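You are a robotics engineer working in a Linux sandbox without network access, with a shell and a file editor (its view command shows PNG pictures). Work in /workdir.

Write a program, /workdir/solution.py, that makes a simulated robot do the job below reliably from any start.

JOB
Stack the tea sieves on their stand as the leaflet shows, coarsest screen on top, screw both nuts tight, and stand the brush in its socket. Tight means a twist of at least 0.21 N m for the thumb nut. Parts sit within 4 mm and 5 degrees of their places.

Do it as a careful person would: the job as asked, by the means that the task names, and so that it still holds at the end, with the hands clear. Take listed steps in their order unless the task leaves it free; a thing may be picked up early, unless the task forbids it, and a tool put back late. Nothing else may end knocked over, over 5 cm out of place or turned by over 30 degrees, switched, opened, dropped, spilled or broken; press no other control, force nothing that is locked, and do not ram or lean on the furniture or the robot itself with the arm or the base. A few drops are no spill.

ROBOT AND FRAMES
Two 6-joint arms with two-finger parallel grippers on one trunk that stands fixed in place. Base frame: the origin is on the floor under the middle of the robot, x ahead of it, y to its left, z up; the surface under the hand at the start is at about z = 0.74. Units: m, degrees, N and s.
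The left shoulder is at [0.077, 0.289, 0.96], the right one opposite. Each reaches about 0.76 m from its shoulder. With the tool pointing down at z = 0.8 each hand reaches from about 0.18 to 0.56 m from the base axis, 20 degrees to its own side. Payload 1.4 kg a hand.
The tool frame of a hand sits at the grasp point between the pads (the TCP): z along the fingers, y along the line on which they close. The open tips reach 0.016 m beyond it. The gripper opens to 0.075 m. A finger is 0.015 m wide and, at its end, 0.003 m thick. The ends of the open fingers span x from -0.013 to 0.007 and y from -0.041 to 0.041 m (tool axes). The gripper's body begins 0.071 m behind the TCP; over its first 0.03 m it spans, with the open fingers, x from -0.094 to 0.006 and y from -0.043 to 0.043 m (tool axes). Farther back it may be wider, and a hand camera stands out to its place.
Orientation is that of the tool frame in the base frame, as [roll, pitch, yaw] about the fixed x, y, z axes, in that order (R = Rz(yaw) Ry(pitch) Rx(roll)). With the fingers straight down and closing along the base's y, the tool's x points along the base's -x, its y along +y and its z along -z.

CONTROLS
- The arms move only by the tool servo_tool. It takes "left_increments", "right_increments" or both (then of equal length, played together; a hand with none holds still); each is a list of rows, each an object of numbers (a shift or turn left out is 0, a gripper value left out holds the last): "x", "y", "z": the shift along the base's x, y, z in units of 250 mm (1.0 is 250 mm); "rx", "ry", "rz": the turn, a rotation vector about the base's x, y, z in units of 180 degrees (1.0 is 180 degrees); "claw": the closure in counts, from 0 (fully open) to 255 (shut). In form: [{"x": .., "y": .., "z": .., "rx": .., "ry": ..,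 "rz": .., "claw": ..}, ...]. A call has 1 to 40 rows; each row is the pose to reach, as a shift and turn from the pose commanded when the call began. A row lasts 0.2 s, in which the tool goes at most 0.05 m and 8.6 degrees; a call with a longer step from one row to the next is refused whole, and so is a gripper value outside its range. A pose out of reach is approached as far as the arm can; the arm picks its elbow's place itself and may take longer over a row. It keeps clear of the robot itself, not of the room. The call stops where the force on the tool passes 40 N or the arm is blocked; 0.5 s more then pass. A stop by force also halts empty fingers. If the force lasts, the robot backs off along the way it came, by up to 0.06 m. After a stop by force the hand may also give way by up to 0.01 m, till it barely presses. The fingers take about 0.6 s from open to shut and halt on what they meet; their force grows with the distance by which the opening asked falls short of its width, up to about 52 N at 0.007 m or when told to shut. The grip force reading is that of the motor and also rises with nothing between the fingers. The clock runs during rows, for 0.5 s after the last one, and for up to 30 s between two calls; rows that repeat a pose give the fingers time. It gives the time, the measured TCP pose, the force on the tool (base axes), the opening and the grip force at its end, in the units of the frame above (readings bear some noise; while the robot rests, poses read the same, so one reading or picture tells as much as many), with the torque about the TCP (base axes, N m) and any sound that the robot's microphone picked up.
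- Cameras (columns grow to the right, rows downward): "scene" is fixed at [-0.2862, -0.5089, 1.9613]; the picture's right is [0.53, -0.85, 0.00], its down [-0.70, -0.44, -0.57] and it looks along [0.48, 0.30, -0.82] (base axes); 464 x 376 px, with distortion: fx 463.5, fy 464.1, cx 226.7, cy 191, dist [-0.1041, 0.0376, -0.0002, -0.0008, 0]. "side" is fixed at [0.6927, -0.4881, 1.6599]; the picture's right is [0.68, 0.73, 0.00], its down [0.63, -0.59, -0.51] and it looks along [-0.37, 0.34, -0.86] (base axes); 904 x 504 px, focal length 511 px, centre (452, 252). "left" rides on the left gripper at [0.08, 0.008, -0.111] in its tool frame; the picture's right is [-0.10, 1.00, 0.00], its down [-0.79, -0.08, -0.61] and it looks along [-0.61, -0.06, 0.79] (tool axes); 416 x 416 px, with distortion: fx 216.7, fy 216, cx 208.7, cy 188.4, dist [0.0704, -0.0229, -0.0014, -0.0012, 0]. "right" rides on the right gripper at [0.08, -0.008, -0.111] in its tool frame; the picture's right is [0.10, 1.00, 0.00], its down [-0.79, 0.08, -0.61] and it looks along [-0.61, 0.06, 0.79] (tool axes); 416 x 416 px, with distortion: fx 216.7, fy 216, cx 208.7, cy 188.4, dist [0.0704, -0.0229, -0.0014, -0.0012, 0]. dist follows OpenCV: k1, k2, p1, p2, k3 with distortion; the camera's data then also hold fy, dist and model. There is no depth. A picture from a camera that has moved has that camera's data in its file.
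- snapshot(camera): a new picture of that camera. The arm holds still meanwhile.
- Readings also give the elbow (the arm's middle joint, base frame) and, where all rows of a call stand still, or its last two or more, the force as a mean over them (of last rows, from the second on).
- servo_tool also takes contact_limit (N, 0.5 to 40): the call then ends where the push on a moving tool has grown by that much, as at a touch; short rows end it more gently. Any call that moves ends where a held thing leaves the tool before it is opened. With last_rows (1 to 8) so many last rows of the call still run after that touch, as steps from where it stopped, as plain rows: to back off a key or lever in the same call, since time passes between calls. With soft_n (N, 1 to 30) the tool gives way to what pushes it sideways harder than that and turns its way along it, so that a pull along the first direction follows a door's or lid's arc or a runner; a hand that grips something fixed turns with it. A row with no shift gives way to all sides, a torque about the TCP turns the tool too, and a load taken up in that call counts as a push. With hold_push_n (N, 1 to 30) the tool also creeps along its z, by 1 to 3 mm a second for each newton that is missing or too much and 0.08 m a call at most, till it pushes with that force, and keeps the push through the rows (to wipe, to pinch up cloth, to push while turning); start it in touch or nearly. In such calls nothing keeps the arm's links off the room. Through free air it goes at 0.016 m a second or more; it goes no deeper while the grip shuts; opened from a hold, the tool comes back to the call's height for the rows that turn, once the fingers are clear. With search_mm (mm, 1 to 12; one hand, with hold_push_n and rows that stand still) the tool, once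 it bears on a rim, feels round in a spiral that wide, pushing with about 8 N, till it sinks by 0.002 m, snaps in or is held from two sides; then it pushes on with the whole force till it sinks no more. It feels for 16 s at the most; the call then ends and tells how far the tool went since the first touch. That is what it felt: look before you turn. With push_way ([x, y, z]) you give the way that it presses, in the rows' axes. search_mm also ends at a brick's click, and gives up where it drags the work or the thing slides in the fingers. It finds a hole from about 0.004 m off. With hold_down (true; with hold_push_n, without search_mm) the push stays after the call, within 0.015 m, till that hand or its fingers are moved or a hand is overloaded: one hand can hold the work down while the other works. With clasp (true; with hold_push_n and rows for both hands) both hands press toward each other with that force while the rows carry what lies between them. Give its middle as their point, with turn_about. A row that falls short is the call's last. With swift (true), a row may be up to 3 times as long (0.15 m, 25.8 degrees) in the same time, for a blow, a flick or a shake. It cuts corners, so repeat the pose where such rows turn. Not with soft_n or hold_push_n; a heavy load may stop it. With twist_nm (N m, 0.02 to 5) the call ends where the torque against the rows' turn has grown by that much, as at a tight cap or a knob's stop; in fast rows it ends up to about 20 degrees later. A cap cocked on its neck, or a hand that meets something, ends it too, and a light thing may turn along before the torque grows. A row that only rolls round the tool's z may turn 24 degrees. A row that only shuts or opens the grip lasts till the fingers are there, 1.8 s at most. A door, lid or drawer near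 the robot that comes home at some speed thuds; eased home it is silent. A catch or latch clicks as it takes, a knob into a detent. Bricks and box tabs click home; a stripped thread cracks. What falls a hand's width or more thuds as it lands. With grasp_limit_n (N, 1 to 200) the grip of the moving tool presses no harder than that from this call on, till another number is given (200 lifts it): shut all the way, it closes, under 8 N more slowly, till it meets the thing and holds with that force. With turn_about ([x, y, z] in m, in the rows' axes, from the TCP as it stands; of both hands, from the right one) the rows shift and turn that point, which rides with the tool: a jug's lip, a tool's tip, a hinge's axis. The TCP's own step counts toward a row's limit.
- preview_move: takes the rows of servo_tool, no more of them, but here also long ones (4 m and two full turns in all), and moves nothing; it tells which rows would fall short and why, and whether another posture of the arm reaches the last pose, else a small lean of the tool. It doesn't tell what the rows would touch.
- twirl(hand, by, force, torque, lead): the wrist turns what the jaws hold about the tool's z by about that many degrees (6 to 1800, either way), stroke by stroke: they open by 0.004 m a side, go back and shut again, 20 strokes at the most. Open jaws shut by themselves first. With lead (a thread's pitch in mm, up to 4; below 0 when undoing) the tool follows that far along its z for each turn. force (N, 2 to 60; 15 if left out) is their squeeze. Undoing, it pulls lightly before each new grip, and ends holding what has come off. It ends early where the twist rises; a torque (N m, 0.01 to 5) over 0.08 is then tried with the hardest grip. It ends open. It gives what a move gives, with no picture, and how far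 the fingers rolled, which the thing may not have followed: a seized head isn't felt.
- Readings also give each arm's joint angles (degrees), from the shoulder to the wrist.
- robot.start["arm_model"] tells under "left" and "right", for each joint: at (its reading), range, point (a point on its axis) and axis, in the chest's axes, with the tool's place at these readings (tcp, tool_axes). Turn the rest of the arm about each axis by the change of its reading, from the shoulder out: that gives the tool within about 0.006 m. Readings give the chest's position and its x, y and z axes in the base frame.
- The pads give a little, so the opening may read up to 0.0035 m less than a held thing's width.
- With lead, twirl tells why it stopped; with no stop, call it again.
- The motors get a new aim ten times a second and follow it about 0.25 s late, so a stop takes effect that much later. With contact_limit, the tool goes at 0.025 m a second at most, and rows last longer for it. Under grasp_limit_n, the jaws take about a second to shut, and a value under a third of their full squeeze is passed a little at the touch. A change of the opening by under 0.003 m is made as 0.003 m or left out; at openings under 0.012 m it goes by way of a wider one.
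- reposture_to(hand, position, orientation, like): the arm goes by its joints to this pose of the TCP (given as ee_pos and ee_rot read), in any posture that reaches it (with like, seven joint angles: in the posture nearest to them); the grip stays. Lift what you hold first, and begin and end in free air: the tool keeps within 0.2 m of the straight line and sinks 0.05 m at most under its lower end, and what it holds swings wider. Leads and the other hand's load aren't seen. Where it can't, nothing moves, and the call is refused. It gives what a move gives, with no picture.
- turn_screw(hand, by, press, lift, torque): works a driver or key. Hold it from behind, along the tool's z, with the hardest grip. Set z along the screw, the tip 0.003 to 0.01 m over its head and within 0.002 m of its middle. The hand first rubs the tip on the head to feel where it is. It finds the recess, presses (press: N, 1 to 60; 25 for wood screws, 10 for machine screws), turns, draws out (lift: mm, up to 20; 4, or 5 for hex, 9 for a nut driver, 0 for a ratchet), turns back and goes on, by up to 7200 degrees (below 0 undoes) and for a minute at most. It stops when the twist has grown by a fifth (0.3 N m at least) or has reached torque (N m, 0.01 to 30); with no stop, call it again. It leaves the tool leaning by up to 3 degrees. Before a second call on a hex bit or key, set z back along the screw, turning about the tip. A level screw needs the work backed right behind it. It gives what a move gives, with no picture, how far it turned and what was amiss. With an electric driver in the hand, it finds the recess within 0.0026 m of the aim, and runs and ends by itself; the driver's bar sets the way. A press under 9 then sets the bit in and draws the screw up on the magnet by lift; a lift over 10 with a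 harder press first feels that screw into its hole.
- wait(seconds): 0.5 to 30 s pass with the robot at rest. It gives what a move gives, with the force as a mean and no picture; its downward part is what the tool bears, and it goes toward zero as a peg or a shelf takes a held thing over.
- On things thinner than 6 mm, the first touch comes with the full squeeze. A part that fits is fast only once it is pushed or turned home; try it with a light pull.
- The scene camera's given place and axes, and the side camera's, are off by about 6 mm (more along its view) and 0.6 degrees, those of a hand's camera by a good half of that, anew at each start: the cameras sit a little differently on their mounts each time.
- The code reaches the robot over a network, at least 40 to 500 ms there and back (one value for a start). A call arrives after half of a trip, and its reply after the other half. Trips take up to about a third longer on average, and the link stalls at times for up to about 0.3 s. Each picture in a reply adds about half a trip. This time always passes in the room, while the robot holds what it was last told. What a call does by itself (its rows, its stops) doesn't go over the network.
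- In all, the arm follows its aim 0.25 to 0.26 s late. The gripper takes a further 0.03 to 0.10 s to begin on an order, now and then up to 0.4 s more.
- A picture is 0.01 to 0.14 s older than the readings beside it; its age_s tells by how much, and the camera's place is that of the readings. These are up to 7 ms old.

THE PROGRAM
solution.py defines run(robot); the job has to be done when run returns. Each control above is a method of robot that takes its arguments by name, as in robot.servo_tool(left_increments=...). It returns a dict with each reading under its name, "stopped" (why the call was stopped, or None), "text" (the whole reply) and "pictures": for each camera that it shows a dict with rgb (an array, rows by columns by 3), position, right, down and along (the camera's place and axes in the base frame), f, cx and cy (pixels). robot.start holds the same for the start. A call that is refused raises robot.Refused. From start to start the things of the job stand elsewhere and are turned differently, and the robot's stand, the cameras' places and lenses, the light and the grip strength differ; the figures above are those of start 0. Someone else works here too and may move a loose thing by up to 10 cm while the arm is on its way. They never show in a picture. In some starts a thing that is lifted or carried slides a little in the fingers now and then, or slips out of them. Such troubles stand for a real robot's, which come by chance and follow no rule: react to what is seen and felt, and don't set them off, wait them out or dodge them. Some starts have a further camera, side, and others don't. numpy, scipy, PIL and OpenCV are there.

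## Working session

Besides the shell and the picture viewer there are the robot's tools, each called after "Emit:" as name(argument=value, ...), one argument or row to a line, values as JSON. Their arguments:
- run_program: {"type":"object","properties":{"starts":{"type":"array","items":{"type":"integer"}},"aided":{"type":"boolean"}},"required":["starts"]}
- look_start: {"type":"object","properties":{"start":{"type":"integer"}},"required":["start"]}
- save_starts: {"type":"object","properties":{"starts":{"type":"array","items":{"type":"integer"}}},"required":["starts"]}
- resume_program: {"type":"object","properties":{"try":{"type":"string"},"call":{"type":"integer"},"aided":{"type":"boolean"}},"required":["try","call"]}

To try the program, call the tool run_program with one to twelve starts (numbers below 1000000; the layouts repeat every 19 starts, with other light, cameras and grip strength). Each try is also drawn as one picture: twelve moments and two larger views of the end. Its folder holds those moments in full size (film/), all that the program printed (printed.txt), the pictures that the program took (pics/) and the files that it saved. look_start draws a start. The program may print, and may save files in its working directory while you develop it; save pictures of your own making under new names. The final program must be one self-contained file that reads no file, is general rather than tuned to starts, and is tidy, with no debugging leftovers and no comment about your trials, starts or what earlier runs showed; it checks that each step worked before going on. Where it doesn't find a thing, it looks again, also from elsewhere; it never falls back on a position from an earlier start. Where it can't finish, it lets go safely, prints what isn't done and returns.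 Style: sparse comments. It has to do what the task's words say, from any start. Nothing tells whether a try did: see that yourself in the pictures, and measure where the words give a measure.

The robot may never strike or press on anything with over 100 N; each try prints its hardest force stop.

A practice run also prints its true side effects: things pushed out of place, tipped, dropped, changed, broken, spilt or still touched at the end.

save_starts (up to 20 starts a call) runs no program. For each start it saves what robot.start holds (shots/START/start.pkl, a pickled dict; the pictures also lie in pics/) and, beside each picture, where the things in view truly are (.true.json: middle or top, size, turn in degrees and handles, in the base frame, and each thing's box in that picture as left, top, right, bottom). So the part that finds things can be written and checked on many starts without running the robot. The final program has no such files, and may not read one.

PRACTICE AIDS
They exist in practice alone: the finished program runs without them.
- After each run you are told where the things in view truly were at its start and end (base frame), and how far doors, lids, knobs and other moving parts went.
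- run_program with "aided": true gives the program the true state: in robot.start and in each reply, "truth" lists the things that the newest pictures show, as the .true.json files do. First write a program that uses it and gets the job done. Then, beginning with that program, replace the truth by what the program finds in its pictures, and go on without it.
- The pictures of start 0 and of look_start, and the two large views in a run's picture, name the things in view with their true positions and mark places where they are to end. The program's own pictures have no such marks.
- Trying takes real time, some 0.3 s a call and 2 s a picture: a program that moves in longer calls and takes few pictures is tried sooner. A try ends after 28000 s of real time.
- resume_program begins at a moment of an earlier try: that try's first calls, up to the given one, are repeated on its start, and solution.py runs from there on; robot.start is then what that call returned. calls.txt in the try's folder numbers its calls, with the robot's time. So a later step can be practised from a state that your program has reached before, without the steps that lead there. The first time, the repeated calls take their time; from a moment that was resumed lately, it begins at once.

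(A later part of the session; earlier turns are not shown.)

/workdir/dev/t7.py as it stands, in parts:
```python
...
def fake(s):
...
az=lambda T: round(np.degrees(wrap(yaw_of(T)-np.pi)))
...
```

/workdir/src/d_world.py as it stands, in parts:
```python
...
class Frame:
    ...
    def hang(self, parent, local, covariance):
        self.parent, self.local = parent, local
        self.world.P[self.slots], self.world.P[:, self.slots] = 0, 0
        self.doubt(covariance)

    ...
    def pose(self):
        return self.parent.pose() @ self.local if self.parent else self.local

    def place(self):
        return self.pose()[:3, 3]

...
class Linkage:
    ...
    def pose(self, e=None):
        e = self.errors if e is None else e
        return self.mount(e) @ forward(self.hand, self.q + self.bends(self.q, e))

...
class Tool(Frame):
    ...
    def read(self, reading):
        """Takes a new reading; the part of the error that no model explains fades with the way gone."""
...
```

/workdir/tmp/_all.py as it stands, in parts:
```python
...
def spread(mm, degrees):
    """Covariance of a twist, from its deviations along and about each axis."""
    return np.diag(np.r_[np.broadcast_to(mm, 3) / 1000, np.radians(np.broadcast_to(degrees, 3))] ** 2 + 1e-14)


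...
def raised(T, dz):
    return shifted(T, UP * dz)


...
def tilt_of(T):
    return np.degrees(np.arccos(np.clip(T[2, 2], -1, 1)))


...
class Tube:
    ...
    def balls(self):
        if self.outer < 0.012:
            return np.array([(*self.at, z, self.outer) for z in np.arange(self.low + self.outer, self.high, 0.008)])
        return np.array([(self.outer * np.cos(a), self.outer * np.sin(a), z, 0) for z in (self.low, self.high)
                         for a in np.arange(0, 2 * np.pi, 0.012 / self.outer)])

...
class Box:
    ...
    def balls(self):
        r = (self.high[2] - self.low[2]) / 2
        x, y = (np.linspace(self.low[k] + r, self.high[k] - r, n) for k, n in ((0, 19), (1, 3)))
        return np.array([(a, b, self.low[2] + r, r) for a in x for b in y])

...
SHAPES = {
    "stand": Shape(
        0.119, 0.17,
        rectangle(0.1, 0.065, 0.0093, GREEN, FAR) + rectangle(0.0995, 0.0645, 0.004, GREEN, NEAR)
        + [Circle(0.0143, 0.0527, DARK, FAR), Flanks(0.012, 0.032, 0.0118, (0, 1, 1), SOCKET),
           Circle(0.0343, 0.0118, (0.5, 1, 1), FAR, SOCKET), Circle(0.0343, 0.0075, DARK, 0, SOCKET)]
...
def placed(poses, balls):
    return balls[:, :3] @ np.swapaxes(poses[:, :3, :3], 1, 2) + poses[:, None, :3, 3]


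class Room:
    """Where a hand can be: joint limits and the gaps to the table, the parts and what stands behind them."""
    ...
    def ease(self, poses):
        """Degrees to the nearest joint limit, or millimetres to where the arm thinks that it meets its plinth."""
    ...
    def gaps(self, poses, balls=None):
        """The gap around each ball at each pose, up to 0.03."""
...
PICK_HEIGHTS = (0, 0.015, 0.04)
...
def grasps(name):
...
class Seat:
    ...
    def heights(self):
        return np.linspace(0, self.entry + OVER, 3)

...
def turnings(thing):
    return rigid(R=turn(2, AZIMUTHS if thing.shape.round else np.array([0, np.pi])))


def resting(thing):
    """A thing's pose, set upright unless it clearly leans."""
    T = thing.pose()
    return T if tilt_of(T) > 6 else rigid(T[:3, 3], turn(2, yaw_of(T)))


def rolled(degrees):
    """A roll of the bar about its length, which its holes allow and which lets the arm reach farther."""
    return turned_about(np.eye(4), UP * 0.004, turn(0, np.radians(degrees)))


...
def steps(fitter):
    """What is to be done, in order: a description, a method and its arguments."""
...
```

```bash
    fitter = Fitter(robot)
    todo = steps(fitter)
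    try:
        fitter.survey()
        while todo:
            fitter.persist(*todo[0][1:])
            todo.pop(0)
        print("Done: the sieves are stacked, both nuts are tight and the brush stands in its socket.")
    except (Trouble, robot.Refused) as trouble:
        print("Stopped, as %s. Not done: %s." % (trouble, "; ".join(step[0] for step in todo)))
    withdraw(fitter)
E
cat > dev/spy.py <<'E'


# ---- dev logging
def _truth(robot):
    for e in robot.log[::-1]:
        if e[2].get('truth'): return e[2]['truth']
    return []
def truth_near(hand, thing):
    key = thing.name.split()[0]
    tr = [t for t in _truth(hand.robot) if key in t['name'] and 'tray' not in t['name']]
    if not tr: return ''
    t = min(tr, key=lambda t: np.linalg.norm(np.array(t['centre']) - thing.place() - UP * thing.shape.height / 2))
    return 'T', *[round(1e3 * x) for x in t['centre']], t['yaw'], t['tilt']
def _wrap(cls, name, after, before=None):
    f = getattr(cls, name)
    def g(*a, **k):
        if before: before(*a, **k)
        r = f(*a, **k)
        if after: after(r, *a, **k)
        return r
    setattr(cls, name, g)
def _n(hand): return '@%d' % (len(hand.robot.log) - 1)
def _q(t): return '%.2f%s' % (t.match.quality, '' if t.seen else '!') if t.match else '-'
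def _az(T): return round(np.degrees(wrap(yaw_of(T) - np.pi)))
def _off(seat, t):
    T = seat.offset(t); return '%s tilt %.1f' % (np.round(T[:3, 3] * 1e3, 1), tilt_of(T))
_wrap(Fitter, 'pick', lambda r, job, hand, thing, *a: print('  ', _n(hand), 'held', hand.tool.opening, _q(thing), 'tilt %.1f' % tilt_of(thing.pose()), truth_near(hand, thing)),
      lambda job, hand, thing, g, near: print(_n(hand), thing.name, hand.name, np.round(thing.place() * 1e3), 'tilt', round(180 - tilt_of(g.pose)), 'az', _az(near)))
_wrap(Fitter, 'carry', lambda r, job, hand, seat: print('  ', _n(hand), 'over', _off(seat, hand.load), 'az', _az(hand.pose()), 'roll', r))
Fitter.note = lambda job, what, hand, seat: print('     ', _n(hand), what, _off(seat, hand.load), _q(hand.load), _q(job.stand), truth_near(hand, hand.load), hand.reply[hand.name + '_ft_force'][2])
_wrap(Fitter, 'inspect', lambda r, job, hand, t, seat: print('  ', _n(hand), 'left', seat.holds(t), _off(seat, t), _q(t), _q(job.stand), truth_near(hand, t)))
_wrap(Fitter, 'find', None, lambda job, t: t.lost and print(_n(job.hands[0]), 'find', t.name))
_wrap(Fitter, 'survey', lambda r, job: print(_n(job.hands[0]), 'survey, unknown:', [t.name for t in job.world.things if not t.known]))
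_wrap(Screwing, 'plan', lambda r, s: print(_n(s.hand), 'screw', s.hand.name, 'tilt', round(180 - tilt_of(s.grasp.pose)), s.low, s.high))
Screwing.note = lambda s, what: print('     ', _n(s.hand), what, round(s.turned), 'M %.2f' % s.torque(), 'b %.0f' % s.bearing(), np.round(s.hand.miss(s.pose(s.bearing())) * -1e3, 1), s.hand.tool.opening, _q(s.nut), truth_near(s.hand, s.nut), (s.hand.reply['stopped'] or '')[30:60])
E
cat > dev/full.py <<'E'
def carry_on(R, fitter, todo):
    try:
        while todo:
            mark(R, (fitter, todo)); fitter.persist(*todo[0][1:]); todo.pop(0)
        print('DONE')
    except Trouble as trouble:
        print("STOPPED, as %s. Not done: %d" % (trouble, len(todo)))
    withdraw(fitter)
    again = [l for l in sys.stdout.lines if l.startswith('Trying')] if hasattr(sys.stdout, 'lines') else []
def main(R):
    np.set_printoptions(precision=1, suppress=True)
    fitter = Fitter(R); todo = steps(fitter); fitter.survey()
    carry_on(R, fitter, todo)
E
python - <<'E'
p='/workdir/dev/t7.py'; s=open(p).read()
a=s.index("if __name__")
s=s[:a].replace("job=Job(r)","job=Fitter(r)").replace("t.known=t.ever=True; w.back=max(w.back,t.place()[0]+.09)","t.known=True; t.lost=False; w.back=max(w.back,t.place()[0]+.1)")+'''if __name__=='__main__':
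  for n,s in enumerate(map(int,sys.argv[1:])):
    job,w=fake(s); t0=time.time(); out=[]; T=w.things
    if os.environ.get('E'):
        rng=np.random.default_rng(int(os.environ['E'])*100+s)
        for h in job.hands: L=h.tool.parent; L.errors=L.errors+rng.standard_normal(15)*np.sqrt(np.diag(w.P)[L.slots])
    for step in steps(job):
        if len(step)==2:
            sc=step[1].__self__
            try: sc.plan(); out.append(f"screw:{sc.hand.name[0]}{round(180-tilt_of(sc.grasp.pose))}/{sc.high-sc.low}")
            except Trouble: out.append('SCREW:NONE')
            continue
        _,_,t,seat=step
        if t.known:
            P=job.plans(t,resting(t),seat); job.homes[t]=resting(t); tag=''
            if not P:
                legs=[]
                for place in job.free_places(t):
                    second=job.plans(t,place.pose(),seat); first=second and job.plans(t,resting(t),place)
                    if first: legs.append((min(first[0][0],second[0][0]),place))
                if legs: t.hang(None,max(legs,key=lambda l:l[0])[1].pose(),spread(1,1)); P=job.plans(t,resting(t),seat); tag='RELAY'
            if not P: out.append(t.name.upper()+':NONE')
            else:
                _,hand,g,pose=P[0]
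                r0=hand.room(g.opening).route(view_pose(hand,PARK),raised(pose,.04))
                t.shape=SHAPES[t.name]; t.hang(hand.tool,inverse(g.pose),spread(1,1)); hand.load=t
                t1=time.time()
                for n,(wo,Tt,roll) in enumerate(job.seatings(hand,t,seat,g.pose,g.opening)[:6]):
                    r=hand.room(g.width).route(raised(pose,.035),raised(Tt,seat.entry+OVER))
                    if r: break
                if tag or wo<.8 or roll or not r0 or not r or n or os.environ.get('V'): out.append(f"{t.name.split()[0]}:{tag}{hand.name[0]}{round(180-tilt_of(g.pose))}/{az(pose)}>{az(Tt)} w{wo:.1f} {'roll%d '%roll if roll else ''}r{len(r0) if r0 else 'NONE'},{len(r) if r else 'NONE'}{'(%d)'%n if n else ''}"+(' %.0fs'%(time.time()-t1) if time.time()-t1>3 else ''))
                hand.load=None
        t.shape=SHAPES[t.name]; t.hang(w.stand,seat.local,spread(1,1))
    print('==',s,round(time.time()-t0),'s',' | '.join(out),flush=True)
'''
open(p,'w').write(s)
E
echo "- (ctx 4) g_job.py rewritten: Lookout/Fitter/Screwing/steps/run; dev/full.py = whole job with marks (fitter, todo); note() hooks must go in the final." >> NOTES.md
(OMP_NUM_THREADS=1 python dev/t7.py 0 2 4 6 8 10 12 14 16 18 > tmp/o1.txt 2>&1 &  OMP_NUM_THREADS=1 python dev/t7.py 1 3 5 7 9 11 13 15 17 > tmp/o2.txt 2>&1; wait); cat tmp/o1.txt tmp/o2.txt
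```

```text
== 0 4 s bar:r22/88>88 w0.7 r2,2 | screw:r22/120 | screw:l22/120
== 2 4 s lid:RELAYl22/-33>-13 w1.6 r2,2 | BAR:NONE | screw:l42/120 | screw:l22/120
== 4 4 s screw:r22/120 | screw:l22/120
== 6 4 s screw:l22/120 | screw:l22/120
== 8 4 s lid:RELAYl22/-49>-12 w1.6 r2,2 | BAR:NONE | screw:l42/120 | screw:l22/120
== 10 4 s bar:l22/-90>-82 w0.7 r1,2 | screw:r22/120 | screw:l22/120
== 12 4 s screw:r22/120 | screw:l22/120
== 14 4 s screw:r22/120 | screw:l22/120
== 16 3 s nut:l15/-28>93 w0.5 r1,3 | screw:l22/116 | screw:l22/120
== 18 3 s BAR:NONE | screw:r42/120 | screw:l30/120
== 1 4 s screw:r22/120 | screw:l22/120
== 3 4 s bar:l22/-91>-89 w0.7 r1,2 | screw:l22/120 | screw:l30/116 | BRUSH:NONE
== 5 4 s BAR:NONE | screw:r42/80 | screw:l42/116
== 7 3 s screw:l22/120 | screw:l22/120
== 9 3 s BAR:NONE | screw:r22/120 | screw:l42/120
== 11 4 s lid:RELAYl22/-38>-22 w1.6 r2,2 | BAR:NONE | screw:l42/120 | screw:l22/120
== 13 5 s screw:r22/120 | screw:l22/120
== 15 4 s BAR:NONE | screw:r30/120 | screw:l30/120
== 17 4 s BAR:NONE | screw:r22/120 | screw:l30/120
```

```bash
cd /workdir; cat > dev/t8.py <<'E'
import sys
A=sys.argv[1:]; sys.argv=sys.argv[:1]; __name__='x'
exec(open('/workdir/dev/t7.py').read())
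name=A[0]
for s in map(int,A[1:]):
    job,w=fake(s); T=w.things
    for st in steps(job):
        if len(st)==4:
            if st[2].name==name: break
            t=st[2]; t.shape=SHAPES[t.name]; t.hang(w.stand,st[3].local,spread(1,1))
    t,seat=st[2:]; print('== layout',s)
    for hand in job.hands:
      for g in grasps(name):
        out=[]
        for base,hs,wo in [(resting(t),PICK_HEIGHTS,())]+[(seat.pose()@rolled(r),seat.heights(),(t,)) for r in ((0,) if t.shape.round else (0,9 if hand.name=='left' else -9,-9 if hand.name=='left' else 9))]:
            room=Room(w,hand.name,g.opening,without=wo); P=base@turnings(t)@g.pose
            e=np.min([room.ease(raised(P,h)) for h in hs],0); G=np.min([room.gaps(raised(P,h)) for h in hs],0)
            bulk=np.clip((-room.balls[:,2]-.02)/.035,0,1); G=(G-.0005-.0035*bulk)*1e3
            k=np.argmax(np.minimum(e,G.min(1))); out.append((az(P[k]),round(e[k]),round(G[k].min()),(room.balls[G[k].argmin(),:3]*1e3).round().astype(int).tolist()))
        if max(o[1] for o in out[1:])>0 and 180-tilt_of(g.pose)>25: print(hand.name[0],round(180-tilt_of(g.pose)),(g.pose[:3,3]*1e3).round()[[0,2]],*out)
E
OMP_NUM_THREADS=1 python dev/t8.py bar 5 17;  OMP_NUM_THREADS=1 python dev/t8.py brush 3 | grep ^l
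```

```text
== layout 5
l 42 [-29.  14.] (-89, 49, 8, [-2, -29, 14]) (-82, -2, -1, [4, 29, 14]) (-90, 9, -5, [4, -29, 14]) (-74, -12, -5, [4, 29, 14])
l 42 [-9. 14.] (-89, 50, 8, [4, -30, 9]) (-82, -4, -1, [4, 29, 14]) (-90, 2, -5, [4, -29, 14]) (-74, -16, -5, [4, 29, 14])
== layout 17
l 30 [-27.  16.] (-90, 65, 8, [-2, 29, 14]) (-89, 0, 0, [4, 29, 14]) (-94, 23, -5, [4, -29, 14]) (-84, -12, -5, [4, 29, 14])
l 30 [-7. 16.] (-90, 64, 8, [-2, 29, 14]) (-89, -1, 0, [4, 29, 14]) (-94, 13, -5, [4, -29, 14]) (-84, -13, -5, [4, 29, 14])
l 36 [-28.  15.] (-90, 62, 8, [-2, 29, 14]) (-89, 6, 0, [4, 29, 14]) (-95, 36, -5, [4, -29, 14]) (-83, -5, -5, [4, 29, 14])
l 36 [-8. 15.] (-90, 63, 8, [-2, 29, 14]) (-89, 0, 0, [4, 29, 14]) (-95, 29, -5, [4, -29, 14]) (-83, -5, -5, [4, 29, 14])
l 36 [17. 15.] (-90, 64, 8, [-2, 29, 14]) (-89, -1, 0, [4, 29, 14]) (-95, 17, -5, [4, -29, 14]) (-83, -8, -5, [4, 29, 14])
l 42 [-29.  14.] (-90, 57, 8, [-2, 29, 14]) (-89, 22, -1, [4, 29, 14]) (-97, 44, -5, [4, -29, 14]) (-81, 0, -5, [4, 29, 14])
l 42 [-9. 14.] (-90, 58, 8, [-2, 29, 14]) (-89, 14, -1, [4, 29, 14]) (-97, 44, -5, [4, -29, 14]) (-81, -1, -5, [4, 29, 14])
l 42 [16. 14.] (-90, 59, 8, [-2, 29, 14]) (-89, 4, -1, [4, 29, 14]) (-97, 33, -5, [4, -29, 14]) (-81, -2, -5, [4, 29, 14])
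r 30 [-27.  16.] (90, 54, 5, [-9, 28, -86]) (91, 12, 0, [4, 29, 14]) (86, -13, -5, [4, -29, 14]) (96, 31, -5, [4, 29, 14])
r 30 [-7. 16.] (90, 57, 8, [-2, 29, 14]) (91, 11, 0, [4, 29, 14]) (86, -13, -5, [4, -29, 14]) (96, 31, -5, [4, 29, 14])
r 30 [18. 16.] (90, 60, 8, [-2, 29, 14]) (91, 4, 0, [4, 29, 14]) (86, -13, -5, [4, -29, 14]) (96, 30, -5, [4, 29, 14])
r 36 [-28.  15.] (90, 51, 0, [-9, 28, -86]) (91, 19, 0, [4, 29, 14]) (85, -9, -5, [4, -29, 14]) (97, 36, -5, [4, 29, 14])
r 36 [-8. 15.] (90, 53, 8, [-2, 29, 14]) (91, 19, 0, [4, 29, 14]) (85, -8, -5, [4, -29, 14]) (97, 36, -5, [4, 29, 14])
r 36 [17. 15.] (90, 56, 8, [-2, 29, 14]) (91, 17, 0, [4, 29, 14]) (85, -7, -5, [4, -29, 14]) (97, 36, -5, [4, 29, 14])
r 42 [-29.  14.] (90, 46, -3, [-9, 28, -86]) (91, 24, -1, [4, 29, 14]) (83, 3, -5, [4, -29, 14]) (99, 40, -5, [4, 29, 14])
r 42 [-9. 14.] (90, 49, 6, [-9, 28, -86]) (91, 25, -1, [4, 29, 14]) (83, 3, -5, [4, -29, 14]) (99, 41, -5, [4, 29, 14])
r 42 [16. 14.] (90, 52, 8, [-2, 29, 14]) (91, 26, -1, [4, 29, 14]) (83, -2, -5, [4, -29, 14]) (99, 42, -5, [4, 29, 14])
l 30 [-6. 58.] (-151, 10, 5, [-21, -23, -32]) (-79, 30, -19, [-25, -31, -60])
l 30 [-6. 68.] (49, 7, 6, [-2, 18, 9]) (71, 6, -20, [-9, 28, -86])
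l 48 [-8. 65.] (-71, 21, 6, [-2, -18, 9]) (-89, 21, -16, [-83, -31, -60])
l 60 [-8. 53.] (-101, 33, 6, [-2, 18, 9]) (-89, 22, -11, [-70, -26, -44])
l 60 [-8. 63.] (-101, 33, 6, [-2, 18, 9]) (-89, 20, -11, [-70, -26, -44])
```

```bash
cd /workdir; cat > tmp/x.py <<'E'
import sys
sys.argv=sys.argv[:1]; __name__='x'
exec(open('/workdir/dev/t7.py').read())
job,w=fake(3)
for st in steps(job)[:-1]:
    if len(st)==4: t=st[2]; t.shape=SHAPES[t.name]; t.hang(w.stand,st[3].local,spread(1,1))
t,seat=steps(job)[-1][2:]; hand=job.hands[0]
print([(x.name,x.known,x.place()) for x in w.things], w.back)
for g in grasps('brush')[8:]:
    room=Room(w,'left',g.opening,without=(t,)); P=seat.pose()@turnings(t)@g.pose
    for k in range(len(P)):
        if -125<az(P[k])<-60:
            G=np.array([room.gaps(raised(P[k:k+1],h))[0] for h in seat.heights()]); i,j=np.unravel_index(G.argmin(),G.shape)
            print(round(180-tilt_of(g.pose)),round(g.pose[2,3],3),az(P[k]),[round(room.ease(raised(P[k:k+1],h))[0]) for h in seat.heights()],i,round(G.min()*1e3),room.balls[j]*1e3,placed(raised(P[k:k+1],seat.heights()[i]),room.balls[j:j+1])[0,0]*1e3) if g.pose[2,3]>.062 else 0
E
python tmp/x.py
```

```text
[('stand', True, array([0.51, 0.1 , 0.74])), ('pan', True, array([0.51, 0.1 , 0.75])), ('ring', True, array([0.51, 0.1 , 0.77])), ('ring', True, array([0.51, 0.1 , 0.81])), ('ring', True, array([0.51, 0.1 , 0.84])), ('fine screen', True, array([0.51, 0.1 , 0.78])), ('medium screen', True, array([0.51, 0.1 , 0.82])), ('coarse screen', True, array([0.51, 0.1 , 0.85])), ('lid', True, array([0.51, 0.1 , 0.87])), ('bar', True, array([0.51, 0.1 , 0.89])), ('nut', True, array([0.51, 0.18, 0.9 ])), ('nut', True, array([0.51, 0.03, 0.9 ])), ('brush', True, array([ 0.3 , -0.01,  0.74]))] 0.612
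42 0.067 -79 [44, 40, 36] 0 -19 [-44. -31. -60.  14.] [523.82 192.69 891.09]
42 0.067 -69 [51, 51, 49] 0 -19 [-44. -31. -60.  14.] [522.79 186.77 891.09]
42 0.067 -119 [-26, -29, -32] 0 -16 [-83. -31. -60.  14.] [523.28 186.67 917.19]
42 0.067 -109 [-14, -17, -20] 0 -15 [-83. -31. -60.  14.] [523.3  180.75 917.19]
42 0.067 -99 [10, 5, -2] 0 -12 [-44. -31. -60.  14.] [528.87 203.55 891.09]
42 0.067 -89 [28, 24, 20] 0 -17 [-44. -31. -60.  14.] [525.87 198.34 891.09]
48 0.065 -79 [42, 42, 40] 0 -14 [-44. -31. -60.  14.] [522.27 200.7  888.8 ]
48 0.065 -69 [45, 45, 45] 0 -17 [-44. -31. -60.  14.] [519.86 194.39 888.8 ]
48 0.065 -119 [-32, -35, -39] 0 -7 [-70.  -25.8 -44.   10. ] [531.64 191.02 897.41]
48 0.065 -109 [-19, -22, -25] 0 -11 [-83. -31. -60.  14.] [526.89 191.2  917.78]
48 0.065 -99 [5, 0, -9] 0 -13 [-83. -31. -60.  14.] [526.07 185.83 917.78]
48 0.065 -89 [29, 25, 21] 0 -12 [-83. -31. -60.  14.] [526.19 180.41 917.78]
54 0.064 -79 [35, 35, 35] 0 -14 [-83. -31. -60.  14.] [525.15 185.85 917.13]
54 0.064 -69 [39, 39, 39] 1 -14 [-37.  -25.8 -44.   10. ] [525.09 195.28 892.41]
54 0.064 -119 [-40, -43, -46] 0 -3 [-70.  -25.8 -44.   10. ] [535.93 198.76 897.21]
54 0.064 -109 [-25, -28, -31] 0 -6 [-70.  -25.8 -44.   10. ] [533.65 194.86 897.21]
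54 0.064 -99 [-2, -10, -13] 0 -8 [-83. -31. -60.  14.] [527.78 196.66 917.13]
54 0.064 -89 [29, 25, 21] 0 -12 [-83. -31. -60.  14.] [525.99 191.37 917.13]
60 0.063 -79 [29, 29, 29] 0 -12 [-83. -31. -60.  14.] [523.11 196.36 915.25]
60 0.063 -69 [34, 34, 34] 0 -16 [-83. -31. -60.  14.] [521.45 190.26 915.25]
60 0.063 -119 [-49, -51, -54] 0 2 [-70.  -25.8 -44.   10. ] [540.12 206.33 895.99]
60 0.063 -109 [-33, -35, -38] 0 -3 [-70.  -25.8 -44.   10. ] [536.47 203.04 895.99]
60 0.063 -99 [-12, -15, -18] 0 -6 [-70.  -25.8 -44.   10. ] [533.44 199.16 895.99]
60 0.063 -89 [27, 24, 20] 0 -8 [-70.  -25.8 -44.   10. ] [531.14 194.81 895.99]
```

```bash
cd /workdir; ls; wc -l src/*.py dev/*.py
```

```text
build.sh
dev
pics
runs
shots
solution.py
src
start0
tmp
   149 src/a_geom.py
   204 src/b_shapes.py
   170 src/c_vision.py
   309 src/d_world.py
   142 src/e_plan.py
   152 src/f_hand.py
   546 src/g_job.py
    80 dev/ba0.py
    80 dev/ba1.py
    40 dev/ba2.py
    13 dev/calls.py
    34 dev/devrun.py
    19 dev/e1.py
    28 dev/e2.py
     7 dev/e2a.py
    21 dev/e2b.py
    31 dev/e5.py
    36 dev/explore_base.py
    53 dev/fing.py
    13 dev/full.py
   187 dev/g0.py
    28 dev/g1.py
    15 dev/h_err.py
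    18 dev/lagdata.py
    17 dev/lib.py
    22 dev/m1.py
    27 dev/m2.py
    13 dev/m3.py
    17 dev/m4.py
    12 dev/mont.py
    15 dev/p1.py
    17 dev/p2.py
    40 dev/rp.py
    35 dev/spy.py
    22 dev/t1.py
    18 dev/t2.py
     8 dev/t2b.py
    20 dev/t3.py
    12 dev/t4.py
    18 dev/t5.py
     8 dev/t6.py
    49 dev/t7.py
    20 dev/t8.py
    18 dev/t9.py
    13 dev/t_kin.py
    78 dev/vis0.py
  2874 total
```

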